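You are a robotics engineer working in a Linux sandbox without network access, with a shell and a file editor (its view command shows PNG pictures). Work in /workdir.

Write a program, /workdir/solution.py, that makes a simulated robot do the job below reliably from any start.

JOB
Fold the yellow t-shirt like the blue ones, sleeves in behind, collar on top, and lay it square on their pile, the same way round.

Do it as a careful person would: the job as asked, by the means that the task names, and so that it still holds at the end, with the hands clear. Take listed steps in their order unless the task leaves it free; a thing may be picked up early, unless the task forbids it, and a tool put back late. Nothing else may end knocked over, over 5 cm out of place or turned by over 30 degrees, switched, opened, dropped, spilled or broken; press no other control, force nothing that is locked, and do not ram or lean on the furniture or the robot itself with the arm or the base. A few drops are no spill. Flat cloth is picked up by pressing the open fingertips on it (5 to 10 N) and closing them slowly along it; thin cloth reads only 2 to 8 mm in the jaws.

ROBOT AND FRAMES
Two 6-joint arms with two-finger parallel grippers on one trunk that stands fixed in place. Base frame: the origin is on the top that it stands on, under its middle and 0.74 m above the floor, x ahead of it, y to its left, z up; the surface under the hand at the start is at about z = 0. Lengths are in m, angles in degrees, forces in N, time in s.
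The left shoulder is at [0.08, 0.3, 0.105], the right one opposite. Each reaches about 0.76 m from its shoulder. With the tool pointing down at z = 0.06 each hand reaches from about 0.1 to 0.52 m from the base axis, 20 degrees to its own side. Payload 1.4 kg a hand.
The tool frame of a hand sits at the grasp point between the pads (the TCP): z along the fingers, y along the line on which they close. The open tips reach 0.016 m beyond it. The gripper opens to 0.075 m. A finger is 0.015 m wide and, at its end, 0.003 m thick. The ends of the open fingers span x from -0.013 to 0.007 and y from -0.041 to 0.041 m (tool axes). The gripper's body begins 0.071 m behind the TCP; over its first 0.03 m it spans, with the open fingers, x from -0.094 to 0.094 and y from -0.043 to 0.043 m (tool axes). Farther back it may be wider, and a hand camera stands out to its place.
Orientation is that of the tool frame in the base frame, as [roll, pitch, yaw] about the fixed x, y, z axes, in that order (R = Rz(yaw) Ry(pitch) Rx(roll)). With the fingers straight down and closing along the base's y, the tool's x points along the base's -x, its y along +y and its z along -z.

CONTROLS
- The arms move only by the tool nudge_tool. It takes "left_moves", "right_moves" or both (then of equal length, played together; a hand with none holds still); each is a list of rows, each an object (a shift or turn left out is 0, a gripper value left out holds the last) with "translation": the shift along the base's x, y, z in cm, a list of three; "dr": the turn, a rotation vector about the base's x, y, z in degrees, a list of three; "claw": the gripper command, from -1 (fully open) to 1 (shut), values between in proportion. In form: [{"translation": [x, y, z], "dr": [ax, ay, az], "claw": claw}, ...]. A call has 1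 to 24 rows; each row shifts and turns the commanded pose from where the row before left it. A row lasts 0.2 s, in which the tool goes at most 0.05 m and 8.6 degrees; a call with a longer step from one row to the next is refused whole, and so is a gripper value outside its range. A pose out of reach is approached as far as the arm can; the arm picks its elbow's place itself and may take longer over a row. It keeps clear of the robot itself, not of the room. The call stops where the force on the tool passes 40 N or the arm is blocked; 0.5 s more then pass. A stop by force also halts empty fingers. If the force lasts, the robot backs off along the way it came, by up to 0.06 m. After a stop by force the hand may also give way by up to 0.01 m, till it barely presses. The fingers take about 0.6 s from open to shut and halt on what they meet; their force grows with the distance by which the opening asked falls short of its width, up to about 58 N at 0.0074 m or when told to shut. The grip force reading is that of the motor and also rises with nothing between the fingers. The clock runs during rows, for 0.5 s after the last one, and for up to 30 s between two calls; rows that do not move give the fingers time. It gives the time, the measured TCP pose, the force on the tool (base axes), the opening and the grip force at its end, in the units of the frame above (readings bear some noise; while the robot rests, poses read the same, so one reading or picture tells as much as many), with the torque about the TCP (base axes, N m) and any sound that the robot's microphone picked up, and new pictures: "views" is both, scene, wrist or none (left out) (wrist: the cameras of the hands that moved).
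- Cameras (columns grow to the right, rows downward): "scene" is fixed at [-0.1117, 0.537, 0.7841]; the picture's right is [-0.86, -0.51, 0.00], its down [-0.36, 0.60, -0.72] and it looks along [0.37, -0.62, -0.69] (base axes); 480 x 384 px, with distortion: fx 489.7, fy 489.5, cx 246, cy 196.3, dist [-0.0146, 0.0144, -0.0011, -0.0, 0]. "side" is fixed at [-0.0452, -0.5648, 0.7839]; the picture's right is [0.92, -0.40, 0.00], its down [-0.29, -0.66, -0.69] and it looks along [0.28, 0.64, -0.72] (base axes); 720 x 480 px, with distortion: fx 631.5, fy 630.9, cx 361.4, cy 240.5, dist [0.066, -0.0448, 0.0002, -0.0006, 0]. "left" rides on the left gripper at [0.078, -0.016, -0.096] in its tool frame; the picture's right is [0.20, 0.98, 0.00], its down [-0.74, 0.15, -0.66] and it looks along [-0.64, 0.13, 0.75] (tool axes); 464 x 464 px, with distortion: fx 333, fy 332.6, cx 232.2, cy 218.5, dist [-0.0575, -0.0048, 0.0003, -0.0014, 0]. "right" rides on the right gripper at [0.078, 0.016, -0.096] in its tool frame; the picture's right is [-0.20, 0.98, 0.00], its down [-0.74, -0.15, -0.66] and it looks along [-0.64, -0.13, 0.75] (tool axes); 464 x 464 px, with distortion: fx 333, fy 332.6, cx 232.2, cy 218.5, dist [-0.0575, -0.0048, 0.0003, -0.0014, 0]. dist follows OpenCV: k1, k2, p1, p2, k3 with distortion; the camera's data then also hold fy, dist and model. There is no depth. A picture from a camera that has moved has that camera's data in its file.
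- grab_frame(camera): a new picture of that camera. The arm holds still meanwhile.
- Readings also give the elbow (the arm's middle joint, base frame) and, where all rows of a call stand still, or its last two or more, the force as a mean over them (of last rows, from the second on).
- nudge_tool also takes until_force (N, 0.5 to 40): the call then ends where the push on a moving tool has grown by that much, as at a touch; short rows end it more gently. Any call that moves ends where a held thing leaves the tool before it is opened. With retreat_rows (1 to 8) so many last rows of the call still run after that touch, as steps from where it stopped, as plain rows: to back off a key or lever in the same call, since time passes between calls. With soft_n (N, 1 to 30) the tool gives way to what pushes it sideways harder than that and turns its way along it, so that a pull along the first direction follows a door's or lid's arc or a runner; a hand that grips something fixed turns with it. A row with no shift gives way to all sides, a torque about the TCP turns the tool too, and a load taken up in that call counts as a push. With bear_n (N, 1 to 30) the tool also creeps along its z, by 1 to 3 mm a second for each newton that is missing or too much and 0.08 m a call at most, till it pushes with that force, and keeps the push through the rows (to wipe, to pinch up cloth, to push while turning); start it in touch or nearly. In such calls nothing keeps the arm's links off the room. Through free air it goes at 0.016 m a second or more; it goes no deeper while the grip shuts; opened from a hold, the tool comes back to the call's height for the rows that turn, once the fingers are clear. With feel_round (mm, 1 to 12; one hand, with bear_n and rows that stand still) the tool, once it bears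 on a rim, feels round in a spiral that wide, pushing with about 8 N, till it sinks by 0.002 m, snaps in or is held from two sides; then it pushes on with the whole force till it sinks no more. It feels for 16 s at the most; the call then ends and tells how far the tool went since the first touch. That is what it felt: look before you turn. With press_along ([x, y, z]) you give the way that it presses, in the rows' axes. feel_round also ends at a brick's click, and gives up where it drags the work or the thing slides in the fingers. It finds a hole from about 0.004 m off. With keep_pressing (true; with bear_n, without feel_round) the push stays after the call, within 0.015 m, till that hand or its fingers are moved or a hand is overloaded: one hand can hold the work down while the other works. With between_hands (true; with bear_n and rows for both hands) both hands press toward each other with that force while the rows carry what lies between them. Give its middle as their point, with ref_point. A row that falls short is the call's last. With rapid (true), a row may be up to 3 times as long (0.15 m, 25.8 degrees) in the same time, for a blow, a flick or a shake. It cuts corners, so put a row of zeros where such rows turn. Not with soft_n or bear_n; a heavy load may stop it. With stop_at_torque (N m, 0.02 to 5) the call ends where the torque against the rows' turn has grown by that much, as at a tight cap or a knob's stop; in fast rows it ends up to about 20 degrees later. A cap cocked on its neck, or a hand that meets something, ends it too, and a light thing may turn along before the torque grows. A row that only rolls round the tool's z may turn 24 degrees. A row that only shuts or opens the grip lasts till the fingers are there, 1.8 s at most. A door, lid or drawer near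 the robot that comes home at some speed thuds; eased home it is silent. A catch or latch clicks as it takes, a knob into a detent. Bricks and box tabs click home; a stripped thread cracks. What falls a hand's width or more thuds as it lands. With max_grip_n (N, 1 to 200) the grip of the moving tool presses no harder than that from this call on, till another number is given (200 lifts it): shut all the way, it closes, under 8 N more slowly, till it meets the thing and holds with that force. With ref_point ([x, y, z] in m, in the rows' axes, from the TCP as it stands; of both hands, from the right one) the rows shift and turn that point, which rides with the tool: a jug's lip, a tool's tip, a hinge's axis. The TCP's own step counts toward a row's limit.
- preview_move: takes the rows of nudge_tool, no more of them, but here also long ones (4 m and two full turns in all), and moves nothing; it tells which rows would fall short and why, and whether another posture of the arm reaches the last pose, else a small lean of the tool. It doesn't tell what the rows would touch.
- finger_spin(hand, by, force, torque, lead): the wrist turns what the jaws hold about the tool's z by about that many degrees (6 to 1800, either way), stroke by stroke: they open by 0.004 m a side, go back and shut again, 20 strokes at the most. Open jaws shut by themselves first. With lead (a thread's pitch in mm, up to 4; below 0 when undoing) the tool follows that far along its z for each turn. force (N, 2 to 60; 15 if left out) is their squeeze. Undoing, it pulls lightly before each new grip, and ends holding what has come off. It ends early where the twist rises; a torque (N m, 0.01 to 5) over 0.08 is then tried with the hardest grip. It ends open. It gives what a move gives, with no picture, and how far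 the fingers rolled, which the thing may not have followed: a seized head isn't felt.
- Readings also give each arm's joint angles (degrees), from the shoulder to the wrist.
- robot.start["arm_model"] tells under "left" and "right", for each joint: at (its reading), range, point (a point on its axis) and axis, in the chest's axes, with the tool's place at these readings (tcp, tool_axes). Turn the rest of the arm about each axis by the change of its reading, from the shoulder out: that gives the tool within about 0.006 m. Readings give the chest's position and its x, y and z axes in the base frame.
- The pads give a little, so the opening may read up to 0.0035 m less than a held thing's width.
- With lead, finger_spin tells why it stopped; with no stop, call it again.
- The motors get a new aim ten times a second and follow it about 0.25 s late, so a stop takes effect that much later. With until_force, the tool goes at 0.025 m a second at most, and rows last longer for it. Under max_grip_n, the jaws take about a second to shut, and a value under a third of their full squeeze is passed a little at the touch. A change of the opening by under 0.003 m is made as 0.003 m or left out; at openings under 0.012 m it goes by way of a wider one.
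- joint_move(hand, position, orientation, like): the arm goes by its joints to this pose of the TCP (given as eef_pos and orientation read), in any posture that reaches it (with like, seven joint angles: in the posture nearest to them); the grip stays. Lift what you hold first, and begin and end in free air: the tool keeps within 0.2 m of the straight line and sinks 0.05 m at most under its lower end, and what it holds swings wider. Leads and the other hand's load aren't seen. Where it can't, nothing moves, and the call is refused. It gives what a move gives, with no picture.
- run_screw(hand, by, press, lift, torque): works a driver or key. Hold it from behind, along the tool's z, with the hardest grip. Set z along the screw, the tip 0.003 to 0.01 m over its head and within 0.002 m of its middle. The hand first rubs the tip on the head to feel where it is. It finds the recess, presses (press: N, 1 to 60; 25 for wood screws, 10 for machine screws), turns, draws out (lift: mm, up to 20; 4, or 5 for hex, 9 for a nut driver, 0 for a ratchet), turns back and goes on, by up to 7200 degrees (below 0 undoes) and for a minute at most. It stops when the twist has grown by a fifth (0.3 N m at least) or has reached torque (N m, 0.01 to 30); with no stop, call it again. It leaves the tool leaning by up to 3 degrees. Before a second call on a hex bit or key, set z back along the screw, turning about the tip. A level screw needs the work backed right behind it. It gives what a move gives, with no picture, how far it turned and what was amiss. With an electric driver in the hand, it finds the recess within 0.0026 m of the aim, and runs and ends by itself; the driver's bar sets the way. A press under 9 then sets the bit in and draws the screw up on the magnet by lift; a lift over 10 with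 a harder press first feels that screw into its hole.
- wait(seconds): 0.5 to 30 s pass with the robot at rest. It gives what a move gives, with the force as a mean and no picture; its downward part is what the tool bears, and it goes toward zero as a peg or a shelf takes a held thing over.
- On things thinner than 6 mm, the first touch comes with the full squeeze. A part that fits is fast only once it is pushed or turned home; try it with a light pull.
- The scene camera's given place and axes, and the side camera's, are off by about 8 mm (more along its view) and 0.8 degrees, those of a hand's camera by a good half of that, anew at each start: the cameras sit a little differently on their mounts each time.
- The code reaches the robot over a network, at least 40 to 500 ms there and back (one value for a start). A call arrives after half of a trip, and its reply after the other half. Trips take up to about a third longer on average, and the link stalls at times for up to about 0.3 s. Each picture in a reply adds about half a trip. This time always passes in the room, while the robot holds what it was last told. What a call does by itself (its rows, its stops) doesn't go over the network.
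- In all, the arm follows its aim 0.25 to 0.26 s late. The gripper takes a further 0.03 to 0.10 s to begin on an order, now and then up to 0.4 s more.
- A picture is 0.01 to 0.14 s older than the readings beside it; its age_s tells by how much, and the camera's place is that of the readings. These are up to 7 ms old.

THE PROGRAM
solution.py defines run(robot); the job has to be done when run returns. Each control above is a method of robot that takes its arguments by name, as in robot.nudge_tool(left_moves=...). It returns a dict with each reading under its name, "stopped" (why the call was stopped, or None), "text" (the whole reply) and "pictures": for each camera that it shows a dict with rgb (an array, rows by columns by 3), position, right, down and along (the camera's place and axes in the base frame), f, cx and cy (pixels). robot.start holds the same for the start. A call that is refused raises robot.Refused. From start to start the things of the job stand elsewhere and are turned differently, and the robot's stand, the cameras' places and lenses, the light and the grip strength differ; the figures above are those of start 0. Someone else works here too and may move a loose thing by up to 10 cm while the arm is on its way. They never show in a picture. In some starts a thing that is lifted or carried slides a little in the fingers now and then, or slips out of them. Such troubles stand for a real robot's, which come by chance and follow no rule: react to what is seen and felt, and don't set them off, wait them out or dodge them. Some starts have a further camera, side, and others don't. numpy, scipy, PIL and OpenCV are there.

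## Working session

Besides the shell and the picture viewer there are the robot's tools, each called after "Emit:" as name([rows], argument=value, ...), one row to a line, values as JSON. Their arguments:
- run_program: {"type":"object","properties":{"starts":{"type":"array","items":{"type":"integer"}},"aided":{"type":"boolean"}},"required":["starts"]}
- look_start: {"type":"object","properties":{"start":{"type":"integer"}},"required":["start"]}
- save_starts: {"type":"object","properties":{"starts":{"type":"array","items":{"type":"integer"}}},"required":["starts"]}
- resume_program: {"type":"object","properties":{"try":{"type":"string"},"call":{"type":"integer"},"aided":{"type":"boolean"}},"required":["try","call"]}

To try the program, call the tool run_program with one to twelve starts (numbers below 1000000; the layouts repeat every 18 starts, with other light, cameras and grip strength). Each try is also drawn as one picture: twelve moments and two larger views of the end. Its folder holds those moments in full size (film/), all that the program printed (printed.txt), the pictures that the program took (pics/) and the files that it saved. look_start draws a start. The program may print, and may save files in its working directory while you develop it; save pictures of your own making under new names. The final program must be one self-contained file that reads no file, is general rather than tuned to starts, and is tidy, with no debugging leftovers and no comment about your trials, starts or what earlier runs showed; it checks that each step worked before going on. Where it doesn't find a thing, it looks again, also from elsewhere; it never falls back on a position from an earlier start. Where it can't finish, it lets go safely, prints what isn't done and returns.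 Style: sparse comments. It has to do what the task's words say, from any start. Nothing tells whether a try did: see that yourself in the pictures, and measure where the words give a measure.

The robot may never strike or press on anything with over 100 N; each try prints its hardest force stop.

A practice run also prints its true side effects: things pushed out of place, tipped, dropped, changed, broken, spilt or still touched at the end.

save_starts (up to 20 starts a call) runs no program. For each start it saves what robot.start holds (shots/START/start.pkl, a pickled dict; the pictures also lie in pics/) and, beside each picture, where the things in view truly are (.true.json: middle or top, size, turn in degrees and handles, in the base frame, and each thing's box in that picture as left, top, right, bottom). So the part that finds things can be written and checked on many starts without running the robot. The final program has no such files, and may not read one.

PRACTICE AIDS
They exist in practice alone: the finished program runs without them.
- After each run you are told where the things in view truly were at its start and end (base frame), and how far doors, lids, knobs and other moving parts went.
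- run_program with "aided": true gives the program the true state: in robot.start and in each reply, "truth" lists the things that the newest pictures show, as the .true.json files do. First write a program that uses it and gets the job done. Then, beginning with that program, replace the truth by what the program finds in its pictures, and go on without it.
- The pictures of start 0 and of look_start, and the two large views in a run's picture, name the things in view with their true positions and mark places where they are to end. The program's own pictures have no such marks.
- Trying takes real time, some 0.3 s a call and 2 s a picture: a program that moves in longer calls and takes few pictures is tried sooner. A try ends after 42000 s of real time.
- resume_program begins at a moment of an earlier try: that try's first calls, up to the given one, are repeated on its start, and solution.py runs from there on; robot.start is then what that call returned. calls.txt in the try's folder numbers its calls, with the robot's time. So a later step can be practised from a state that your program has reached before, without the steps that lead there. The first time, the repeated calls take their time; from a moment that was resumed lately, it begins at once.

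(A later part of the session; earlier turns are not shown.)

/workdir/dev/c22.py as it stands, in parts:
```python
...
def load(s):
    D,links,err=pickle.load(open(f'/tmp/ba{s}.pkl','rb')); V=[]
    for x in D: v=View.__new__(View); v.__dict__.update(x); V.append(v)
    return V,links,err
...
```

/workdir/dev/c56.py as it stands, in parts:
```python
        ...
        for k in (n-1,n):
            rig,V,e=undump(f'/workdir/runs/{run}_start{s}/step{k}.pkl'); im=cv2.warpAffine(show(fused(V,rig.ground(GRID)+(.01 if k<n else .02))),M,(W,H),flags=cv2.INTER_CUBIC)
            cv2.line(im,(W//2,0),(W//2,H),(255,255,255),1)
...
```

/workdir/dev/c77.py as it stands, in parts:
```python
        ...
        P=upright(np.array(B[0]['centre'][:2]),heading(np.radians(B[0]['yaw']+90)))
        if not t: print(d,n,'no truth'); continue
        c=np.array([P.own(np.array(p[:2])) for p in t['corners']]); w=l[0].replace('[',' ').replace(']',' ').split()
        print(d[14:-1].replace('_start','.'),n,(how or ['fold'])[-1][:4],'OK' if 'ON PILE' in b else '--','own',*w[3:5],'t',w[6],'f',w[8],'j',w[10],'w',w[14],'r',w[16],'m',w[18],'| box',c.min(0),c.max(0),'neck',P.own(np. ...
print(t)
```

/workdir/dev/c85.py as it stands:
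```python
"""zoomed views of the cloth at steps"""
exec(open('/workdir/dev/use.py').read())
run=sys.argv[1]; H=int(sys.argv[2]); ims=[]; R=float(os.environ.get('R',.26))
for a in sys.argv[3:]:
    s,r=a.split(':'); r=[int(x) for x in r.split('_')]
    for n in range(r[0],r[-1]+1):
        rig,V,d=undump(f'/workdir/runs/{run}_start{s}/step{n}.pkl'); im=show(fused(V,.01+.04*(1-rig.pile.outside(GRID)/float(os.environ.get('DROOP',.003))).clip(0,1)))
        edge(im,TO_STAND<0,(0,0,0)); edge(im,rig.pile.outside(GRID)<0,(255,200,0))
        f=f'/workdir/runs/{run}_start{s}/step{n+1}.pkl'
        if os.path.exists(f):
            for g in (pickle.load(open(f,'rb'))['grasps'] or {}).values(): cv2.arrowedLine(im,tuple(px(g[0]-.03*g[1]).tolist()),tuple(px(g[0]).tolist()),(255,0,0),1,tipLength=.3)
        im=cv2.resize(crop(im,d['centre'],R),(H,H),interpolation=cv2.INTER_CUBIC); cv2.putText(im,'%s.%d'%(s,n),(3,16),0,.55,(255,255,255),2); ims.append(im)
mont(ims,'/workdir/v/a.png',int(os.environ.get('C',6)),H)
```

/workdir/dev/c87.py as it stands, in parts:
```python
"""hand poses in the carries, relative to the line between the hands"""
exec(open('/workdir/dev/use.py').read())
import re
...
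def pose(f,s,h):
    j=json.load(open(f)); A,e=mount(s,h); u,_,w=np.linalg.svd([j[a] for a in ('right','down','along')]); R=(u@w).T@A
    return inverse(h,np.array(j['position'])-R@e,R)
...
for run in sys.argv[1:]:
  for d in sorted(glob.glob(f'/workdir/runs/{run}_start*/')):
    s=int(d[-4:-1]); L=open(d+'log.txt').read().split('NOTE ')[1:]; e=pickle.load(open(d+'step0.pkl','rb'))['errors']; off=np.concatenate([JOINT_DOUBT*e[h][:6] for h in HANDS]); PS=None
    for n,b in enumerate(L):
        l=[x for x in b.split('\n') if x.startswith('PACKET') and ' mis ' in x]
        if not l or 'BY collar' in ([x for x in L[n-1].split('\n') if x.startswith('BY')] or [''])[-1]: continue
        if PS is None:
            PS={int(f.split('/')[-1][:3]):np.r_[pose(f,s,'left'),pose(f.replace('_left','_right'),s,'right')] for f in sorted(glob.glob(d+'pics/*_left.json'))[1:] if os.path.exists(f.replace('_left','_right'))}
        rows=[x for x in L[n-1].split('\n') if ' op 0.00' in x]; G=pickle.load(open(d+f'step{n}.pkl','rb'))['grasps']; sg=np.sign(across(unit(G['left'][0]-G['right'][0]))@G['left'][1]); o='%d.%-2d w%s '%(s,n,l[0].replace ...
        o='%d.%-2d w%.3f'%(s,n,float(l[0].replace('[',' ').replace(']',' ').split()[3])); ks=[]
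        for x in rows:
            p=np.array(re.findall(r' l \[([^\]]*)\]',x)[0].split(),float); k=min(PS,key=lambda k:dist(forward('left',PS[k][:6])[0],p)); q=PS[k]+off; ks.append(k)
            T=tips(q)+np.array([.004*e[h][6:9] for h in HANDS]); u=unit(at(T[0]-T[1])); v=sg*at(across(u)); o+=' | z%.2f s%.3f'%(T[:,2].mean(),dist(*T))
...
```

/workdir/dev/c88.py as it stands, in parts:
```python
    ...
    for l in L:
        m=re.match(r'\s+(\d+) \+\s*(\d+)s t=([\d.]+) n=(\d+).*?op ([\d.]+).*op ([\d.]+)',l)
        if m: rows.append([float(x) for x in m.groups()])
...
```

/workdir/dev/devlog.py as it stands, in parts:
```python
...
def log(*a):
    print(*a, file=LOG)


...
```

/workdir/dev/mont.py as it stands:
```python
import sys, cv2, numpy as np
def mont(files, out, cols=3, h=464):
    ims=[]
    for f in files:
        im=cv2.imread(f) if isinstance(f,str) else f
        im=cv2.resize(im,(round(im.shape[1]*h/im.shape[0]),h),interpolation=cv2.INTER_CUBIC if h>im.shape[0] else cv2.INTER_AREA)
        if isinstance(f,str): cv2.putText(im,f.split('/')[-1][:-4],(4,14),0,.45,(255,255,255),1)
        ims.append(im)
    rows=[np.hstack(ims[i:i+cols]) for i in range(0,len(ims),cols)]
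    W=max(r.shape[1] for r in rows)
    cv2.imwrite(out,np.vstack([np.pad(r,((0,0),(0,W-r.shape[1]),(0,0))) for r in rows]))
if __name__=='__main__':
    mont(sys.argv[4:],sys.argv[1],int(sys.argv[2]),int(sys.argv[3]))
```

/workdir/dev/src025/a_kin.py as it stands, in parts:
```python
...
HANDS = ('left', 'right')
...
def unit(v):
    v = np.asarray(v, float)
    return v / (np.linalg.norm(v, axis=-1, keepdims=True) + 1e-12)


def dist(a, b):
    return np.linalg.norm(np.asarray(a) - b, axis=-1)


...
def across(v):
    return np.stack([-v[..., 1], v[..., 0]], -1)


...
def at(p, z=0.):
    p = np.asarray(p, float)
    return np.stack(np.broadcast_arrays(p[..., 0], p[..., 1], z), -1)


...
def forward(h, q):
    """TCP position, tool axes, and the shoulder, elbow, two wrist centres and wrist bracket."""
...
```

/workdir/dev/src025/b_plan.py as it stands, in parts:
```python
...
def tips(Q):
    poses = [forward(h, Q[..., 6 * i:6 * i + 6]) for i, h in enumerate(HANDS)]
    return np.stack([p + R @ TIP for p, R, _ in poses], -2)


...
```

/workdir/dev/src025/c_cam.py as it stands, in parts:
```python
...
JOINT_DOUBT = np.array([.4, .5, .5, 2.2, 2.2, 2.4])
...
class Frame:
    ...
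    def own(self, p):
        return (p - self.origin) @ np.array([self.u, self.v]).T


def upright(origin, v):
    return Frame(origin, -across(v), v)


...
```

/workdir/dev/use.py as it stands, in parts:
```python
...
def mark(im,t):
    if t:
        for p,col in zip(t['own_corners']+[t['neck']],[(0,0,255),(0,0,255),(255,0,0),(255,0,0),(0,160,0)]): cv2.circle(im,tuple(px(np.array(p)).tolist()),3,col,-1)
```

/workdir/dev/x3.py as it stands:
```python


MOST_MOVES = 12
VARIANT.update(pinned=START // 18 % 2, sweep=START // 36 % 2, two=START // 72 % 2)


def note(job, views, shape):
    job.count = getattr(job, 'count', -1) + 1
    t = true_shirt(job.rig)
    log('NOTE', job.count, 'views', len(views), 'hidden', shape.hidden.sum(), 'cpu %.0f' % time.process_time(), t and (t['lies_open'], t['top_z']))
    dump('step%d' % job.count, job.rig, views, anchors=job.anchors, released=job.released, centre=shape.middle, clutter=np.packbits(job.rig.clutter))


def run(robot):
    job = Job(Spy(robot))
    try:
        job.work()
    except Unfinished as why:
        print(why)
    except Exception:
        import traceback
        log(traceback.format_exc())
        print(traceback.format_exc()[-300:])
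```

```bash
cd /workdir && ls dev/src0*/ | head -60 | tr '\n' ' '; echo; grep -n -i '"""' dev/src016/*job*.py | cut -c1-190; grep -n -i "half\|flip" dev/x3.py | head -20 | cut -c1-200; sed -n 1,200p dev/cl.py | head -90
```

```text
dev/src011/: a_kin.py b_plan.py c_cam.py d_rig.py e_shirt.py f_job.py  dev/src016/: a_kin.py b_plan.py c_cam.py d_rig.py e_shirt.py f_job.py  dev/src019/: a_kin.py b_plan.py c_cam.py d_rig.py e_shirt.py f_room.py g_job.py x6.dev  dev/src021/: a_kin.py b_plan.py c_cam.py d_rig.py e_shirt.py f_room.py g_job.py  dev/src023/: a_kin.py b_plan.py c_cam.py d_rig.py e_shirt.py f_room.py g_job.py  dev/src024/: a_kin.py b_plan.py c_cam.py d_rig.py e_shirt.py f_room.py g_job.py  dev/src025/: a_kin.py b_plan.py c_cam.py d_rig.py e_shirt.py f_room.py 
11:    """The cloth doesn't lie as the next step needs it, so it has to be spread anew."""
15:    """Every way to lay a held edge down: its middle, its direction from right to left, and the way the cloth trails."""
22:    """The cheapest frames, each clearly apart from those before it."""
32:    """Frames shifted and turned a little from this one, and how far each has moved."""
42:    """A point of the line on which one side is folded in, and that line's outward normal."""
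47:    """How far the line from the right hand to the left one turns without the arms crossing."""
52:    """The ways to share the grasps among the hands, the easiest first."""
90:        """Measures the pile anew; if it is partly hidden, only where it shows to have been moved."""
104:        """Carries out the first option of (grasps, path) that the arms can reach, if there is one."""
126:        """How unfit the table is under these points."""
133:        """How hard it is to fold a t-shirt that lies in this frame and to bring it to the pile."""
170:        """Lifts the cloth till it hangs free, then draws it down onto the table."""
194:        """Lays the cloth down in this frame, if the arms can reach."""
204:        """Lays the cloth where both hands can get at its corners."""
223:        """Hangs the t-shirt from one side's hem corner and cuff, and lays it down, face down if it can."""
246:        """Hangs the t-shirt from two known points, such that one side's hem corner and cuff come to lie free."""
262:        """The end that hangs lowest is a corner, and what hangs lowest from a corner is the one opposite."""
287:        """Works on till the t-shirt lies flat and face down, and gives its frame."""
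306:        """Takes the grasped points over a line, to their mirror images."""
324:        """The t-shirt's frame, shifted so that a part of its rim that wasn't handled lies on the rim again."""
374:        """Peels the folded edge up till the cloth hangs free, then draws it down onto the pile, collar last to land."""
395:        """Whether the t-shirt could be brought to the pile after being folded where it lies in this frame."""
410:        """Under 1 if the folded cloth lies square on the pile."""
import os
os.environ.setdefault('OMP_NUM_THREADS','1'); os.environ.setdefault('OPENBLAS_NUM_THREADS','1')
import numpy as np, cv2, scipy.sparse as sp, pickle, sys, time
from scipy.spatial import Delaunay, cKDTree
HALF=np.array([(.143,0),(.143,.215),(.185,.205),(.228,.285),(.125,.348),(.048,.383),(0,.372)])
OUT=np.vstack([HALF,HALF[-2::-1]*(-1,1)])
def mesh(h):
    B=np.vstack([np.linspace(a,b,max(1,round(np.linalg.norm(b-a)/h)),endpoint=False) for a,b in zip(OUT,np.roll(OUT,-1,0))])
    poly=(OUT*1000).astype(np.float32); sd=lambda P:np.array([cv2.pointPolygonTest(poly,(1000*x,1000*y),True) for x,y in P])/1000
    G=np.array([((i+.5*(j%2))*h,j*h*.866) for i in range(-30,31) for j in range(60)]); G=G[sd(G)>.55*h]
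    P=np.vstack([B,G])
    for it in range(6):
        T=Delaunay(P).simplices; T=T[sd(P[T].mean(1))>.08*h]
        A=sp.coo_matrix((np.ones(3*len(T)),(T.ravel(),np.roll(T,1,1).ravel())),(len(P),)*2); A=((A+A.T)>0)*1.
        if it<5: P[len(B):]=((A@P)/np.array(A.sum(1)))[len(B):]
    return P,T
class Cloth:
    def __init__(s,h=.013,c=.017,mu=.6,mus=.4,thick=.009,selfc=True,dt=.001,air=4.):
        s.P,s.T=mesh(h); s.n=n=len(s.P); s.dt,s.mu,s.mus,s.thick,s.selfc,s.air=dt,mu,mus,thick,selfc,air
        ed={}
        for t in s.T:
            for k in range(3): ed.setdefault(tuple(sorted((t[k],t[(k+1)%3]))),[]).append(t[(k+2)%3])
        cols=[]
        for e in ed:
            for used,l in cols:
                if e[0] not in used and e[1] not in used: break
            else: used,l=set(),[]; cols.append((used,l))
            used|=set(e); l.append(e)
        s.cols=[(np.array(l)[:,0].copy(),np.array(l)[:,1].copy(),np.linalg.norm(s.P[np.array(l)[:,0]]-s.P[np.array(l)[:,1]],axis=1)) for _,l in cols]
        s.sweep=s.cols+s.cols[-2::-1]
        cr=lambda a,b:abs(a[0]*b[1]-a[1]*b[0]); cot=lambda a,b:a@b/cr(a,b); R,C,V=[],[],[]; m=0
        for (a,b),o in ed.items():
            if len(o)<2: continue
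            x0,x1,x2,x3=s.P[[a,b,*o]]; e0,e1,e2,e3,e4=x1-x0,x2-x0,x3-x0,x2-x1,x3-x1
            c1,c2,c3,c4=cot(e0,e1),cot(e0,e2),cot(-e0,e3),cot(-e0,e4); ar=(cr(e0,e1)+cr(e0,e2))/2
            K=np.array([c3+c4,c1+c2,-c1-c3,-c2-c4])*np.sqrt(1/ar); R+=[m]*4; C+=[a,b,*o]; V+=list(K); m+=1
        K=sp.csr_matrix((V,(R,C)),(m,n)); s.Q=(K.T@K*(9.81*c**3/(.866*h*h))).tocsr()
        s.ground=lambda X:0.; s.flat()
    def flat(s):
        s.X=np.c_[s.P,np.zeros(s.n)]; s.V=0*s.X; s.pins=[]; return s
    def near(s,own): return int(np.linalg.norm(s.P-own,axis=1).argmin())
    def pinch(s,p,r=.009):
        """all layers near a place"""
        i=np.nonzero(np.linalg.norm(s.X[:,:2]-p[:2],axis=1)<r)[0]
        if not len(i): i=np.array([np.linalg.norm(s.X[:,:2]-p[:2],axis=1).argmin()])
        s.pins.append((i,s.X[i]-np.r_[p[:2],s.X[i,2].mean()])); return np.r_[p[:2],s.X[i,2].mean()]
    def hold(s,own):
        i=np.array([s.near(own)]); s.pins.append((i,np.zeros((1,3)))); return s.X[i[0]].copy()
    def step(s,goal,k):
        X0=s.X; dt=s.dt
        s.V*=1-s.air*dt; s.V-=dt*(s.Q@(X0+.002*s.V)); s.V[:,2]-=9.81*dt; X=X0+dt*s.V
        for (i,o),g in zip(s.pins,goal): X[i]=g+o
        for a,b,l in s.sweep:
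            xa,xb=X.take(a,0),X.take(b,0); d=xa-xb; d*=(.5-.5*l/np.sqrt(np.einsum('ij,ij->i',d,d)+1e-12))[:,None]; X[a]=xa-d; X[b]=xb+d
        if s.selfc:
            if k%10==0:
                pr=cKDTree(X).query_pairs(s.thick+.003,output_type='ndarray'); pr=pr[np.linalg.norm(s.P[pr[:,0]]-s.P[pr[:,1]],axis=1)>.018]; s.pa,s.pb=pr[:,0].copy(),pr[:,1].copy()
            d=X.take(s.pa,0)-X.take(s.pb,0); L=np.sqrt(np.einsum('ij,ij->i',d,d)+1e-12); m=L<s.thick
            if m.any():
                a,b,d,L=s.pa[m],s.pb[m],d[m],L[m]; pen=np.minimum(s.thick-L,.0005); nn=d/L[:,None]
                u=d-(X0.take(a,0)-X0.take(b,0)); u-=nn*np.einsum('ij,ij->i',u,nn)[:,None]
                f=.25*(nn*pen[:,None]-u*np.minimum(1,s.mus*pen/np.sqrt(np.einsum('ij,ij->i',u,u)+1e-18))[:,None])
                for j in range(3): X[:,j]+=np.bincount(a,f[:,j],s.n)-np.bincount(b,f[:,j],s.n)
        pen=s.ground(X)-X[:,2]; i=np.nonzero(pen>0)[0]
        if len(i):
            pen=np.minimum(pen[i],.0003); u=(X-X0)[i,:2]; X[i,2]+=pen
            X[i,:2]-=u*np.minimum(1,s.mu*pen/np.sqrt((u*u).sum(1)+1e-18))[:,None]
        for (i,o),g in zip(s.pins,goal): X[i]=g+o
        s.V=(X-X0)/dt; s.X=X
    def go(s,path,speed=.25):
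        path=np.array(path,float).reshape(len(path),-1,3)
        for a,b in zip(path,path[1:]):
            n=max(10,int(np.linalg.norm(b-a,axis=-1).max()/speed/s.dt))
            for k in range(n): s.step(a+(b-a)*(k+1)/n,k)
        s.last=path[-1]
    def rest(s,t):
        for k in range(int(t/s.dt)): s.step(getattr(s,'last',[]),k)
    def release(s,t=.5): s.pins=[]; s.rest(t)
    def mask(s,R=500):
        m=np.zeros((600,600),np.uint8); U=((s.X[:,:2]-s.X[:,:2].mean(0))*R+300)*16
        for t in s.T: cv2.fillConvexPoly(m,U[t].astype(np.int32),1,shift=4)
        return m
    def area(s): return s.mask().sum()/500**2
    def draw(s,H=260,R=.27,text='',view=None,centre=None,box=None):
        X=s.X if view is None else s.X@np.array(view).T; c=X[:,:2].mean(0) if centre is None else centre; S=2*H
        im=np.full((S,S,3),(70,95,130),np.uint8); pix=lambda p:((((p-c)*(1,-1))/R+1)*H*16).astype(np.int32)
        if box is not None: cv2.fillConvexPoly(im,pix(np.array(box)),(160,110,70),shift=4)
        U=pix(X[:,:2]); N=np.cross(X[s.T[:,1]]-X[s.T[:,0]],X[s.T[:,2]]-X[s.T[:,0]]); N/=np.linalg.norm(N,axis=1)[:,None]+1e-12; own=s.P[s.T].mean(1)
        for i in np.argsort(X[s.T,2].mean(1)):
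            sh=.45+.55*abs(N[i]@(.45,.4,.8)); col=np.array((60,200,235) if N[i,2]>0 else (90,225,190))
```

```bash
cd /workdir && grep -n -i -A22 "def fold_in_half\|def half" dev/src011/f_job.py dev/src016/f_job.py | cut -c1-200 | head -70; sed -n 90,130p dev/cl.py | cut -c1-260; grep -l "cl.py" dev/*.py | tr '\n' ' '; nproc; which gcc cc g++ clang tcc; python3 -c "import numba" 
```

```text
dev/src016/f_job.py:350:    def fold_in_half(self, way):
dev/src016/f_job.py-351-        for _ in range(4):
dev/src016/f_job.py-352-            box = Box(self.shape, way)
dev/src016/f_job.py-353-            log('BOX', box.size, 'filled %.2f jut %.3f wrinkles %.0f' % (box.filled, box.jut, 1000 * self.shape.wrinkles))
dev/src016/f_job.py-354-            if box.size[1] < .3:
dev/src016/f_job.py-355-                return box
dev/src016/f_job.py-356-            if box.roughness((.17, box.size[1].clip(.36, .38))) > 1.6:
dev/src016/f_job.py-357-                break
dev/src016/f_job.py-358-            log('HALF')
dev/src016/f_job.py-359-            self.fold_over(box.grasps(PAIR - .004), box.frame((0, box.size[1] - .21)), -box.way, .02)
dev/src016/f_job.py-360-            self.place = box.frame((0, .26))
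dev/src016/f_job.py-361-            self.observe(.22, .014)
dev/src016/f_job.py-362-        raise Untidy('the sides are not folded straight')
dev/src016/f_job.py-363-
dev/src016/f_job.py-364-    def fold(self, lie):
dev/src016/f_job.py-365-        shirt = lie.frame
dev/src016/f_job.py-366-        first = min((1, -1), key=lambda s: min((dist(shirt((s * .15, .15)), p) for p in self.released), default=0))
dev/src016/f_job.py-367-        shirt = self.fold_side(shirt, lie.size, first, .011)
dev/src016/f_job.py-368-        shirt = self.fold_side(shirt, lie.size, -first, .018)
dev/src016/f_job.py-369-        return self.fold_in_half(shirt.v)
dev/src016/f_job.py-370-
dev/src016/f_job.py-371-    # Stacking.
dev/src016/f_job.py-372-
            sh=.45+.55*abs(N[i]@(.45,.4,.8)); col=np.array((60,200,235) if N[i,2]>0 else (90,225,190))
            if np.hypot(own[i,0],own[i,1]-.385)<.05: col=col*(.5,.55,1)
            cv2.fillConvexPoly(im,U[s.T[i]],(col*sh).tolist(),shift=4)
        im=cv2.resize(im,(H,H),interpolation=cv2.INTER_AREA); cv2.putText(im,text,(3,12),0,.42,(255,255,255),1); return im
def sheet(ims,cols,f='/workdir/v/a.png'):
    ims=list(ims)+[0*ims[0]]*(-len(ims)%cols); cv2.imwrite(f,np.vstack([np.hstack(ims[i:i+cols]) for i in range(0,len(ims),cols)]))
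def rot(p,a): c,s=np.cos(a),np.sin(a); return np.stack([c*p[...,0]-s*p[...,1],s*p[...,0]+c*p[...,1]],-1)
def lay(c,A,B,face=1,slack=0.,drag=.05,seed=0,length=None,low=.035,shots=None,crumple=True):
    """hang from own points A,B; lay by moving towards -y; cloth trails to +y"""
    rng=np.random.default_rng(seed); c.flat(); A,B=c.P[c.near(A)],c.P[c.near(B)]; span=np.linalg.norm(A-B)
    Y=rot(c.P-(A+B)/2,-np.arctan2(*(B-A)[::-1])); sg=np.sign(Y[:,1].mean()); L=length or abs(Y[:,1]).max(); top=L+.03
    z=sum(rng.normal()*.008*np.sin(Y@rng.normal(0,18,2)+rng.uniform(0,6)) for _ in range(4))
    c.X=np.c_[Y[:,0]*face,L+drag+z+.1*hinge(-Y[:,1]*sg)*rng.choice([-3,3]),top-Y[:,1]*sg]
    a,b=c.hold(A),c.hold(B); P=lambda y,z,w=span-slack:[(-w/2*face,y,z),(w/2*face,y,z)]
    c.go([(a,b),P(L+drag,top,span*(.7 if crumple else 1)),P(L+drag,top)]); c.rest(.6)
    if shots is not None: shots.append(c.draw(view=[(1,0,0),(0,0,1),(0,-1,0)],text='hang'))
    c.go([P(L+drag,top),P(.045,low),P(0,.01)]); c.release(.4)
def hinge(x): return np.maximum(x,0)
def unit(v): v=np.array(v,float); return v/np.linalg.norm(v)
def mirror(p,on,n): return p-2*((p-on)@n)*n
def fold(c,P,on,n,height,arc=.9,stretch=0.,rng=None,err=0.,over=0.):
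    P=np.array([c.pinch(np.array(p)) for p in P]); path=[P]; e=rng.normal(0,err,P[:,:2].shape) if err else 0
    for t in np.linspace(0,1,7)[1:]:
        d=(P[:,:2]-on)@n; q=P[:,:2]-t*(2*d+over)[:,None]*n+e*t
        if len(P)>1: u=unit(q[0]-q[1]); q=q+stretch/2*np.array([u,-u])*(t<1)
        path.append(np.c_[q,height+arc*d*np.sin(np.pi*t)])
    c.go(path,.15); c.release(.3)
def strip(c,F=(.09,.095),rng=None,err=0.,stretch=0.):
    c.flat(); c.X[:,0]*=-1
    for s,h in ((1,.012),(-1,.02)):
        fold(c,[(s*.125,.018),(s*.204,.278)],np.array([s*F[0],0]),unit((s*.365,F[0]-F[1])),h,rng=rng,err=err,stretch=stretch)
def pile(c,middle):
    c.ground=lambda X:.04*np.clip((.004-np.maximum(abs(X[:,0]-middle[0])-.09,abs(X[:,1]-middle[1])-.1))/.004,0,1)
    return np.array(middle)+np.array([(-1,-1),(1,-1),(1,1),(-1,1)])*(.09,.1)
def extent(c,middle): return 'x%d %d y%d %d'%(*(1000*(np.r_[c.X[:,0].min(),c.X[:,0].max()]-middle[0])),*(1000*(np.r_[c.X[:,1].min(),c.X[:,1].max()]-middle[1])))
dev/c63.py 2which: no gcc in (/usr/local/sbin:/usr/local/bin:/usr/sbin:/usr/bin:/sbin:/bin)
which: no cc in (/usr/local/sbin:/usr/local/bin:/usr/sbin:/usr/bin:/sbin:/bin)
which: no g++ in (/usr/local/sbin:/usr/local/bin:/usr/sbin:/usr/bin:/sbin:/bin)
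which: no clang in (/usr/local/sbin:/usr/local/bin:/usr/sbin:/usr/bin:/sbin:/bin)
which: no tcc in (/usr/local/sbin:/usr/local/bin:/usr/sbin:/usr/bin:/sbin:/bin)
Traceback (most recent call last):
  File "<string>", line 1, in <module>
    import numba
ModuleNotFoundError: No module named 'numba'
```

```bash
cd /workdir && for d in runs/016_start*; do python3 - $d <<'E'
import sys
L=open(sys.argv[1]+'/log.txt').read().split('NOTE ')[1:]
o=[(n,[w for w in ('HALF','CARRY','MISSED','UNTIDY') if w in b]) for n,b in enumerate(L) if 'HALF' in b or 'CARRY' in b]
print(sys.argv[1][-3:],len(L),o)
E
done; sed -n 372,400p dev/src016/f_job.py | cut -c1-170
```

```text
180 21 [(16, ['HALF']), (17, ['CARRY']), (18, ['CARRY', 'MISSED']), (19, ['CARRY', 'MISSED']), (20, ['CARRY'])]
182 19 [(10, ['HALF']), (11, ['CARRY']), (12, ['CARRY', 'MISSED'])]
185 17 []
188 17 [(9, ['HALF']), (10, ['CARRY']), (11, ['CARRY', 'MISSED'])]
193 13 [(9, ['HALF']), (10, ['CARRY']), (11, ['CARRY'])]
196 20 [(10, ['HALF', 'MISSED']), (11, ['HALF', 'MISSED']), (12, ['HALF', 'MISSED']), (13, ['HALF', 'MISSED'])]
199 18 []
202 18 [(9, ['HALF']), (10, ['CARRY']), (11, ['CARRY', 'MISSED']), (12, ['CARRY', 'MISSED']), (13, ['CARRY', 'MISSED'])]
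205 18 [(6, ['HALF']), (7, ['CARRY', 'MISSED']), (8, ['CARRY', 'MISSED']), (9, ['CARRY', 'MISSED']), (10, ['CARRY'])]
208 16 [(5, ['HALF']), (6, ['CARRY']), (7, ['CARRY']), (8, ['CARRY'])]
212 15 []
215 18 [(8, ['HALF', 'MISSED']), (9, ['HALF']), (10, ['CARRY', 'MISSED']), (11, ['CARRY'])]

    def carrying_path(self, grasps, packet, length, flip):
        """Peels the folded edge up till the cloth hangs free, then draws it down onto the pile, collar last to land."""
        way, top, hang = self.rig.pile.way, Pile.HEIGHT, length - BITE
        target = upright(self.rig.pile.middle - way * (length / 2 + BITE - .014), way)
        held = np.array([g.held for g in grasps.values()])
        ends = np.array([target(packet.own(p) * (-1 if flip else 1, 1)) for p in held])
        turn, middle, end = swing(held[0] - held[1], ends[0] - ends[1]), held.mean(0), ends.mean(0)
        lifted, start, z = middle + .8 * hang * packet.v, end + (hang + .06) * way, self.rig.ground(middle) + .02
        high = top + hang + .035
        stops = [(middle + (lifted - middle) * t ** 1.3, z + (high - z) * t, 0) for t in (.25, .5, .75, 1)]
        stops += [(lifted + (start - lifted) * t, high, t) for t in np.linspace(0, 1, 6)[1:]]
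        stops += [(start + (end + .05 * way - start) * t, high + (top + .045 - high) * t, 1) for t in (.33, .67, 1)]
        path = [{h: (at(m + rotated(p - middle, turn * t), z), rotated(packet.v, turn * t)) for h, p in zip(grasps, held)}
                for m, z, t in stops]
        return path + [{h: (at(p, top + .016), way) for h, p in zip(grasps, ends)}]

    def carrying_options(self, grasps, packet, length, flip):
        for hands in sorted(choices(2), key=lambda c: self.carrying_cost(c, [g.held for g in grasps], packet.v, flip)):
            shared = {h: grasps[hands.index(h)] for h in HANDS}
            yield shared, self.carrying_path(shared, packet, length, flip)

    def can_stack(self, shirt):
        """Whether the t-shirt could be brought to the pile after being folded where it lies in this frame."""
        packet = upright(shirt((0, .175)), shirt.v)
        grasps = [Grasp(packet((s * .07, 0)), shirt.v) for s in (1, -1)]
        return any(self.rig.postures(*option) is not None
                   for option in self.carrying_options(grasps, packet, PACKET[1], True))
```

```bash
cd /workdir && R=.17 C=7 OMP_NUM_THREADS=1 python3 dev/c85.py 016 200 180:16_18 182:10_12 188:9_11 193:9_12 202:9_11 205:6_7 205:11 208:5_9 215:9_12 2>&1 | tail -3
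```

```text
    for g in (pickle.load(open(f,'rb'))['grasps'] or {}).values(): cv2.arrowedLine(im,tuple(px(g[0]-.03*g[1]).tolist()),tuple(px(g[0]).tolist()),(255,0,0),1,tipLength=.3)
              ~~~~~~~~~~~~~~~~~~~~~~~~~^^^^^^^^^^
KeyError: 'grasps'
```

```bash
cd /workdir && sed -i "s/pickle.load(open(f,'rb'))\['grasps'\]/pickle.load(open(f,'rb')).get('grasps')/" dev/c85.py && R=.19 C=7 OMP_NUM_THREADS=1 python3 dev/c85.py 016 200 180:16_18 182:10_12 188:9_11 193:9_12 202:9_11 205:6_7 205:11 208:5_9 215:9_12 2>&1 | tail -3
```

```text
(no output)
```

View /workdir/v/a.png

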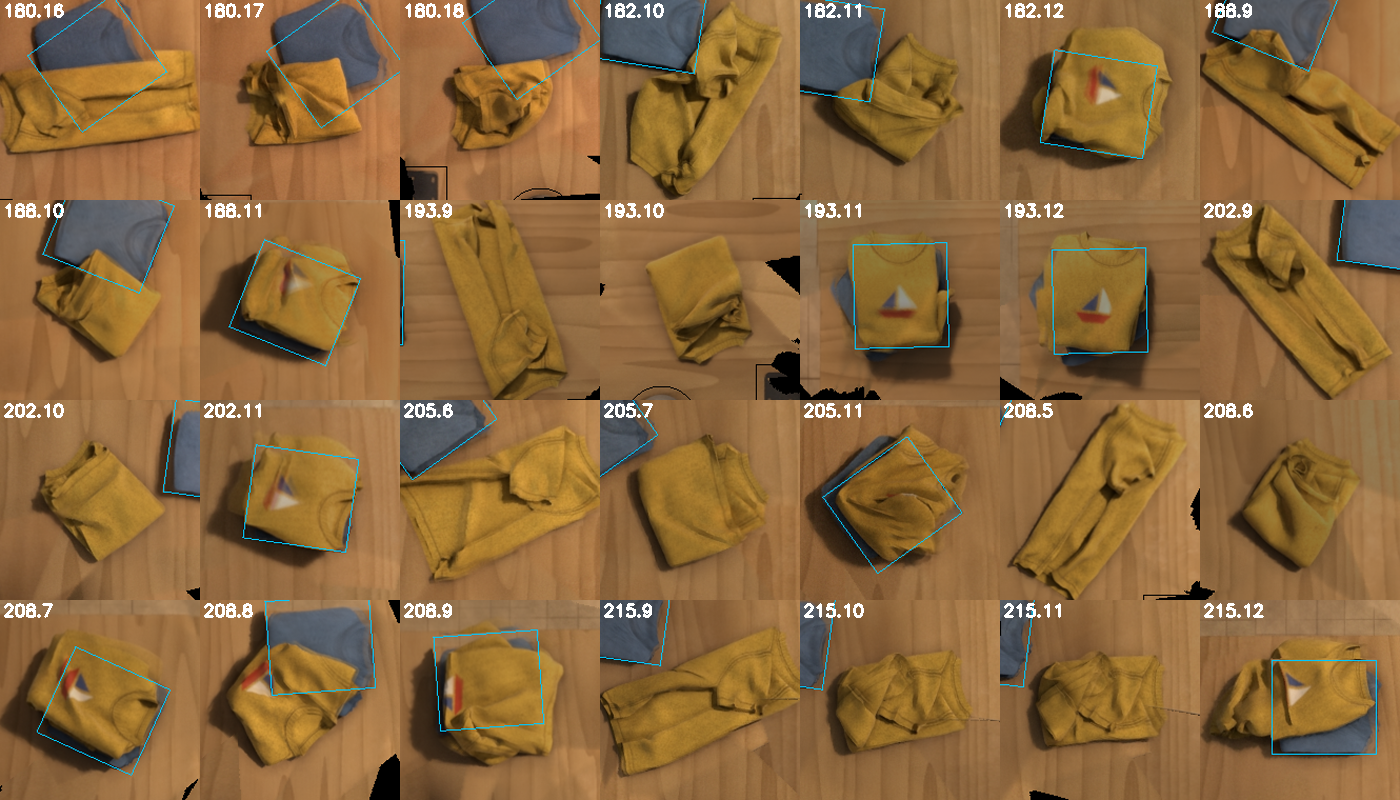

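```bash
cd /workdir && cat > dev/c89.py <<'E'
"""true corners before and after each carry"""
exec(open('/workdir/dev/use.py').read())
for run in sys.argv[1:]:
  for d in sorted(glob.glob(f'/workdir/runs/{run}_start*/')):
    s=int(d[-4:-1]); L=open(d+'log.txt').read().split('NOTE ')[1:]
    for n,b in enumerate(L):
        l=[x for x in b.split('\n') if x.startswith('PACKET') and ' mis ' in x]
        if not l: continue
        A,B=(pickle.load(open(d+f'step{k}.pkl','rb')) for k in (n-1,n))
        if not A['truth'] or not B['truth']: print(s,n,'no truth'); continue
        G=B['grasps']; mid=(G['left'][0]+G['right'][0])/2; v=G['left'][1]; f0=upright(mid+.1*v,v); f1=upright(*B['pile'][:2])
        o='%d.%-2d w%.3f'%(s,n,float(l[0].replace('[',' ').replace(']',' ').split()[3]))
        for D,f in ((A,f0),(B,f1)):
            c=np.array(D['truth']['own_corners']); o+=' |'+' '.join('(%4.0f %4.0f %2.0f)'%(*1000*f.own(p[:2]),1000*p[2]) for p in c)
        print(o, 'top %.3f'%B['truth']['top_z'], B['truth'].get('size'))
E
OMP_NUM_THREADS=1 python3 dev/c89.py 023 024 025; python3 - <<'E'
import pickle
d=pickle.load(open('/workdir/runs/025_start360/step15.pkl','rb')); print(d['truth'])
E
```

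```text
293.9  w0.166 |(  23  -75  9) ( -21  -76  4) (  62  -35 20) ( -13    0 11) |( -40   60 46) (  18   75 44) ( -44   41 63) (   9  -18 56) top 0.080 None
296.9  w0.190 |( -12   45  9) (  27   51  9) ( -37    2  9) (  36   -1 16) |( -73   81 44) (  47   88 45) (  -0   44 46) (   3   52 53) top 0.079 None
302.27 w0.174 |( -34   45  8) (   2   27  7) ( -58   10 18) ( -49  -47  9) |( -35   62 50) (  75   51 47) ( -51   47 63) ( -47  -26 55) top 0.080 None
307.8  w0.166 |(  21  -92 20) ( -24 -100 15) (   0   -3  5) ( -33  -43 18) |( -14   58 50) (  33   72 53) ( -15  -12 46) (  22   13 64) top 0.083 None
309.11 w0.150 |(  20  -93 15) ( -18  -91 12) ( -25  -39  9) ( -49  -38 18) |(  -1   90 50) (  46   83 49) (  47   29 49) (  72   37 61) top 0.075 None
313.18 w0.190 |( -14   45  7) (  85   53  5) ( -21  -20 18) (  63   22 11) |(-104   70 24) (  55   60 48) ( -24   14 46) ( -73  100 33) top 0.075 None
316.13 w0.172 |(  24  -76  5) ( -59  -66 10) (  32  -12  9) ( -31  -48 19) |(  48   -4 43) (  47   72 52) ( -16    4 49) ( -19   -4 79) top 0.087 None
319.13 w0.169 |(  11   24  9) (  28   53  9) ( -53  -15 23) ( -16    5 11) |(   9   53 52) (  32   82 47) ( -53   18 66) ( -17   38 63) top 0.079 None
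322.11 w0.165 |(   4   36  7) (  29   52 11) ( -38  -10 21) (  46    5 13) |( -51   62 48) (  28   92 47) ( -53   34 66) (  -6   64 50) top 0.077 None
326.13 w0.177 |(  -4   52 22) (  35   70 11) ( -52    2 16) (  29   -9 13) |( -35   72 63) (  31   98 50) ( -40   48 62) (  10   33 54) top 0.077 None
329.14 w0.161 |( -23   61 10) (  13   45 12) ( -56   25 16) (  -4  -39  6) |( -48   80 50) (  15   52 54) ( -45   43 62) (  -4    9 46) top 0.078 None
335.20 w0.186 |( -24   56  9) (  45   50 10) ( -49   12 13) ( -12  -33  5) |( -67   77 45) (  53   57 51) ( -16   45 63) ( -10    0 46) top 0.076 None
345.18 w0.163 |( -32   62 17) (  16   76 14) (   8  -30  9) (  49  -10 23) |( -38  115 51) (  29  115 49) (  14   14 45) (  65   38 59) top 0.073 None
350.15 w0.179 |( -21   42 12) (   9   40 12) ( -41  -12 15) (  50   14 14) |( -54   63 48) (  40   68 43) ( -13   69 42) (  16   79 45) top 0.076 None
357.11 w0.160 |(   1   53  9) (  23   41 12) ( -33    8 18) (  -7  -40 16) |( -28   77 52) (  43   65 52) ( -36   57 63) (   1    1 48) top 0.080 None
359.16 w0.180 |( -13   45  8) (  79   19 11) (  59   14 16) ( -34  -50  9) |( -80   77 38) (  72   41 55) (  52   36 42) (   4   45 52) top 0.085 None
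360.15 w0.232 |( -16   44 15) (  22   39 14) ( -43   41 19) ( -40  -48  9) |( -92   58 45) (  56   49 51) (  51   93 41) ( -51   75 49) top 0.077 None
361.14 w0.206 |( -35   47  9) (  19   49  5) (  47  -20 14) (  40   13 23) |(-118   71 14) (  11   73 50) (  36   10 49) ( -29   95 42) top 0.090 None
362.12 w0.165 |( -14   33 10) (  37   43  4) (  71  -13 14) (  53   20 23) |( -46   66 45) (  33   64 51) (  35   53 56) (  25   57 66) top 0.077 None
364.20 w0.185 |( -19   48 14) (  15   42 19) (  28  -48 17) (  40    8 21) |( -62   95 42) (  45   77 56) (  36  -14 58) ( -34   97 38) top 0.080 None
366.16 w0.209 |(  -8   39  9) (  27   40  8) (  12  -51 14) (  48   24 21) |(-111   54 38) (  69   45 45) (  19   29 48) ( -25   69 47) top 0.079 None
367.10 w0.205 |( -39   52  6) (  34   55 12) ( -35    1  9) (  56   -2 22) |(-119   50 15) (  56   89 45) (  -5   23 46) ( -54   89 45) top 0.082 None
370.10 w0.171 |(  -3   29  6) (  15   24  5) ( -46  -25 13) (  -8  -10 10) |( -48   53 48) (  -5   61 52) ( -50   38 62) ( -18   50 46) top 0.079 None
370.25 w0.203 |( -10   36  8) (  17   33  9) ( -38   13 22) (   5   40  8) |( -71   53 46) (  67   22 53) ( -24   70 46) ( -78   84 36) top 0.077 None
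371.13 w0.185 |( -24   48  8) (  15   35 14) ( -24   28 16) ( -64  -32 16) |( -79   61 47) (   5   50 49) ( -25   72 57) ( -99   -2 59) top 0.083 None
374.13 w0.176 |( -24   33  9) (  21   41 14) ( -39   13 19) (  13   16 13) |( -49   71 45) (  30   65 55) ( -32   77 52) (   4   77 48) top 0.078 None
{'name': 'yellow t-shirt', 'centre': [0.385, 0.01, 0.051], 'corners': [[0.403, 0.127, 0.058], [0.277, 0.062, 0.057], [0.305, -0.109, 0.023], [0.53, -0.006, 0.05]], 'top_z': 0.077, 'own_corners': [[0.494, -0.003, 0.045], [0.356, -0.055, 0.051], [0.378, -0.093, 0.041], [0.464, -0.035, 0.049]], 'lies_open': 0.34, 'neck': [0.418, -0.087, 0.035]}
```

```bash
cd /workdir && cat > dev/c90.py <<'E'
"""turn of the pinched ridge in the carries against the flaps' movement"""
src=open('/workdir/dev/c87.py').read().split('OUT={}')[0]; exec(src)
rowsX=[]
for run in sys.argv[1:]:
  for d in sorted(glob.glob(f'/workdir/runs/{run}_start*/')):
    s=int(d[-4:-1]); L=open(d+'log.txt').read().split('NOTE ')[1:]; e=pickle.load(open(d+'step0.pkl','rb'))['errors']; off=np.concatenate([JOINT_DOUBT*e[h][:6] for h in HANDS]); PS=None
    for n,b in enumerate(L):
        l=[x for x in b.split('\n') if x.startswith('PACKET') and ' mis ' in x]
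        if not l or 'BY collar' in ([x for x in L[n-1].split('\n') if x.startswith('BY')] or [''])[-1]: continue
        if PS is None:
            PS={int(f.split('/')[-1][:3]):np.r_[pose(f,s,'left'),pose(f.replace('_left','_right'),s,'right')] for f in sorted(glob.glob(d+'pics/*_left.json'))[1:] if os.path.exists(f.replace('_left','_right'))}
        rows=[x for x in L[n-1].split('\n') if ' op 0.00' in x]
        A,B=(pickle.load(open(d+f'step{k}.pkl','rb')) for k in (n-1,n)); G=B['grasps']; mid=(G['left'][0]+G['right'][0])/2; v=G['left'][1]; f0=upright(mid+.1*v,v); f1=upright(*B['pile'][:2])
        S=[]
        for x in rows:
            p=np.array(re.findall(r' l \[([^\]]*)\]',x)[0].split(),float); k=min(PS,key=lambda k:dist(forward('left',PS[k][:6])[0],p)); q=PS[k]+off
            T=tips(q)+np.array([.004*e[h][6:9] for h in HANDS]); S.append((T,[forward(h,qq)[1] for h,qq in zip(HANDS,(q[:6],q[6:]))]))
        if len(S)<3: continue
        for i,h in enumerate(HANDS):
            side=np.sign(f0.own(G[h][0])[0]); j=int(side>0); out0=unit(at(S[0][0][i]-S[0][0][1-i])); r=S[0][1][i].T@out0; toe=[]; tw=[]
            for T,Rs in S[1:]:
                out=unit(at(T[i]-T[1-i])); w=Rs[i]@r; vv=-side*at(across(out))*-1
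                toe.append(np.degrees(np.arcsin(w[2]))); tw.append(np.degrees(np.arctan2(w@vv,w@out)))
            c0,c1=(np.array(D['truth']['own_corners']) for D in (A,B))
            hem=side*(f1.own(c1[j,:2])[0]-f0.own(c0[j,:2])[0]); cuff=side*(f1.own(c1[2+j,:2])[0]-f0.own(c0[2+j,:2])[0])
            op=float(re.findall(r'op ([\d.]+)',rows[0])[i]); dz=S[1][0][i][2]-S[1][0][1-i][2]
            print('%d.%-2d %-5s side %2d op %.1f dz %3.0f toe'%(s,n,h,side,1000*op,1000*dz),np.round(toe),'twist',np.round(tw),'z',np.round([T[:,2].mean() for T,_ in S[1:]],2),'hem %3.0f cuff %3.0f'%(1000*hem,1000*cuff))
            m=-2 if len(S)>3 else 0
            rowsX.append((toe[m],tw[m],abs(tw[m]),toe[0],toe[-1],tw[-1],op*1000,side,1000*hem,1000*cuff))
X=np.array(rowsX); np.save('/tmp/toe.npy',X)
for name,col in zip('toe tw |tw| toe0 toeEnd twEnd op side'.split(),X.T): print(name,'corr hem %.2f cuff %.2f'%(np.corrcoef(col,X[:,-2])[0,1],np.corrcoef(col,X[:,-1])[0,1]))
for cols in ([0],[0,2],[0,1],[0,7],[0,2,6]):
    M=np.c_[np.ones(len(X)),X[:,cols]]; c=np.linalg.lstsq(M,X[:,-2],rcond=None)[0]; print(cols,c,'sd %.1f of %.1f'%((X[:,-2]-M@c).std(),X[:,-2].std()))
E
OMP_NUM_THREADS=1 timeout 400 python3 dev/c90.py 023 024 025
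```

```text
296.9  left  side  1 op 5.3 dz  -0 toe [  2. -17. -11.] twist [ 4. -2.  1.] z [0.22 0.18 0.07] hem  21 cuff -33
296.9  right side -1 op 8.4 dz   0 toe [-5. 16. 21.] twist [ 2. 34. 30.] z [0.22 0.18 0.07] hem  61 cuff -36
302.27 left  side -1 op 7.4 dz  -0 toe [ 6. 24. -2.] twist [ 0. 18. 21.] z [0.23 0.23 0.07] hem   1 cuff  -6
302.27 right side  1 op 1.8 dz   0 toe [ 18. -47. -20.] twist [ -4. -39. -25.] z [0.23 0.23 0.07] hem  73 cuff   2
313.18 left  side -1 op 5.5 dz   9 toe [-1. 31. 22.] twist [  8. -30. -30.] z [0.23 0.23 0.06] hem  90 cuff   3
313.18 right side  1 op 6.7 dz  -9 toe [ 19. -11. -11.] twist [25. 41. 38.] z [0.23 0.23 0.06] hem -30 cuff -136
319.13 left  side -1 op 7.0 dz   1 toe [-5.  5.  4.] twist [-1. -1. -4.] z [0.22 0.11 0.06] hem   2 cuff   1
319.13 right side  1 op 7.9 dz  -1 toe [-16.  -8.   2.] twist [ 1. -3.  1.] z [0.22 0.11 0.06] hem   4 cuff  -1
322.11 left  side  1 op 7.6 dz  -2 toe [-0. -6. -2.] twist [1. 2. 3.] z [0.22 0.16 0.06] hem  -1 cuff -52
322.11 right side -1 op 6.5 dz   2 toe [-5. 16. 12.] twist [ 2. 49. 46.] z [0.22 0.16 0.06] hem  54 cuff  15
326.13 left  side  1 op 3.7 dz  -1 toe [ -0. -20.  -9.] twist [ 4. -1.  3.] z [0.22 0.18 0.06] hem  -4 cuff -19
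326.13 right side -1 op 3.7 dz   1 toe [-5. 17. 22.] twist [-1. 42. 32.] z [0.22 0.18 0.06] hem  32 cuff -12
329.14 left  side  1 op 7.2 dz   2 toe [-25. -10.] twist [7. 5.] z [0.22 0.06] hem   2 cuff  -0
329.14 right side -1 op 5.1 dz  -2 toe [26. 25.] twist [23.  8.] z [0.22 0.06] hem  25 cuff -11
335.20 left  side  1 op 8.0 dz  -0 toe [-11. -29. -42.] twist [21. 22. 38.] z [0.23 0.13 0.06] hem   7 cuff   2
335.20 right side -1 op 6.1 dz   0 toe [25. 31. 31.] twist [-15.  -7. -27.] z [0.23 0.13 0.06] hem  43 cuff -33
345.18 left  side  1 op 4.3 dz   2 toe [-2. -0. -1.] twist [ 1. -0.  2.] z [0.21 0.13 0.06] hem  12 cuff  16
345.18 right side -1 op 3.9 dz  -2 toe [-3.  8.  8.] twist [1. 0. 1.] z [0.21 0.13 0.06] hem   7 cuff  -5
350.15 left  side  1 op 3.1 dz   2 toe [  4. -16.  -8.] twist [ 5. -2.  2.] z [0.23 0.2  0.07] hem  31 cuff -34
350.15 right side -1 op 4.5 dz  -2 toe [-6. 15. 20.] twist [-1. 33. 28.] z [0.23 0.2  0.07] hem  33 cuff -28
357.11 left  side -1 op 3.5 dz   0 toe [28. 23. 11.] twist [ 0.  1. -0.] z [0.24 0.14 0.06] hem  29 cuff   3
357.11 right side  1 op 1.9 dz  -0 toe [-4. -8. -6.] twist [-10.  -6.  -6.] z [0.24 0.14 0.06] hem  20 cuff   8
359.16 left  side -1 op 6.5 dz   5 toe [32. 28. 28.] twist [ -7. -17. -18.] z [0.23 0.07 0.06] hem  67 cuff   7
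359.16 right side  1 op 2.2 dz  -5 toe [-10.  -8.  -8.] twist [ -7. -10. -11.] z [0.23 0.07 0.06] hem  -8 cuff  38
360.15 left  side  1 op 2.7 dz  -1 toe [-31. -28. -23.] twist [-15. -20. -19.] z [0.25 0.14 0.06] hem  33 cuff -11
360.15 right side -1 op 2.2 dz   1 toe [37. 44. 38.] twist [-26. -23. -19.] z [0.25 0.14 0.06] hem  76 cuff -94
361.14 left  side -1 op 5.9 dz   7 toe [ 3. 13.  6.] twist [  1. -52. -58.] z [0.23 0.23 0.06] hem  83 cuff  11
361.14 right side  1 op 3.9 dz  -7 toe [ 20. -16. -14.] twist [26. 58. 44.] z [0.23 0.23 0.06] hem  -8 cuff -69
362.12 left  side  1 op 2.7 dz   1 toe [  3. -20.  -7.] twist [5. 1. 6.] z [0.22 0.19 0.06] hem  -5 cuff -27
362.12 right side -1 op 6.5 dz  -1 toe [-7. 14. 19.] twist [ 3. 46. 34.] z [0.22 0.19 0.06] hem  32 cuff  36
364.20 left  side -1 op 1.8 dz   5 toe [-5. 12.  2.] twist [  2. -35. -40.] z [0.24 0.24 0.06] hem  43 cuff  -8
364.20 right side  1 op 2.9 dz  -5 toe [-14.  -1.  -3.] twist [6. 9. 5.] z [0.24 0.24 0.06] hem  30 cuff -74
366.16 left  side  1 op 2.7 dz   2 toe [ 11. -48. -42.] twist [-10. -61. -20.] z [0.24 0.24 0.07] hem  42 cuff -73
366.16 right side -1 op 5.3 dz  -2 toe [-10.  40.  33.] twist [-7. 42.  4.] z [0.24 0.24 0.07] hem 103 cuff  -7
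367.10 left  side -1 op 5.1 dz   7 toe [ 4. 26. 23.] twist [  4. -33. -35.] z [0.24 0.24 0.06] hem  80 cuff -29
367.10 right side  1 op 4.8 dz  -7 toe [ 15. -15. -14.] twist [19. 45. 36.] z [0.24 0.24 0.06] hem  22 cuff -110
370.10 left  side  1 op 3.1 dz  -2 toe [ 1. -5. -3.] twist [-1. -8. -4.] z [0.21 0.11 0.06] hem -21 cuff -10
370.10 right side -1 op 7.7 dz   2 toe [-4.  9.  5.] twist [15. 24. 25.] z [0.21 0.11 0.06] hem  45 cuff   4
370.25 left  side -1 op 4.9 dz  -6 toe [33. 36. 36.] twist [-13. -12. -15.] z [0.23 0.11 0.06] hem  60 cuff -14
370.25 right side  1 op 1.6 dz   6 toe [-9. 14. 11.] twist [-2.  8.  8.] z [0.23 0.11 0.06] hem  50 cuff -83
371.13 left  side -1 op 3.0 dz   3 toe [-2. 15.  4.] twist [  2. -38. -39.] z [0.23 0.23 0.06] hem  55 cuff   1
371.13 right side  1 op 5.9 dz  -3 toe [-6. -5. -5.] twist [2. 9. 4.] z [0.23 0.23 0.06] hem -11 cuff -35
374.13 left  side -1 op 6.4 dz  -8 toe [-2. 19. 25.] twist [-3. -6. -7.] z [0.22 0.13 0.06] hem  25 cuff  -7
374.13 right side  1 op 2.7 dz   8 toe [-13. -36. -25.] twist [ 3.  2. -3.] z [0.22 0.13 0.06] hem   9 cuff  -9
toe corr hem 0.50 cuff 0.13
tw corr hem -0.31 cuff -0.17
|tw| corr hem 0.42 cuff -0.18
toe0 corr hem 0.19 cuff -0.31
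toeEnd corr hem 0.52 cuff 0.13
twEnd corr hem -0.44 cuff -0.23
op corr hem -0.07 cuff 0.12
side corr hem -0.56 cuff -0.31
[0] [28.047  0.69 ] sd 27.0 of 31.2
[0, 2] [13.967  0.66   0.675] sd 24.1 of 31.2
[0, 1] [28.95   0.744 -0.42 ] sd 24.4 of 31.2
[0, 7] [ 29.46    0.153 -14.732] sd 25.7 of 31.2
[0, 2, 6] [28.4    0.719  0.683 -3.097] sd 23.3 of 31.2
```

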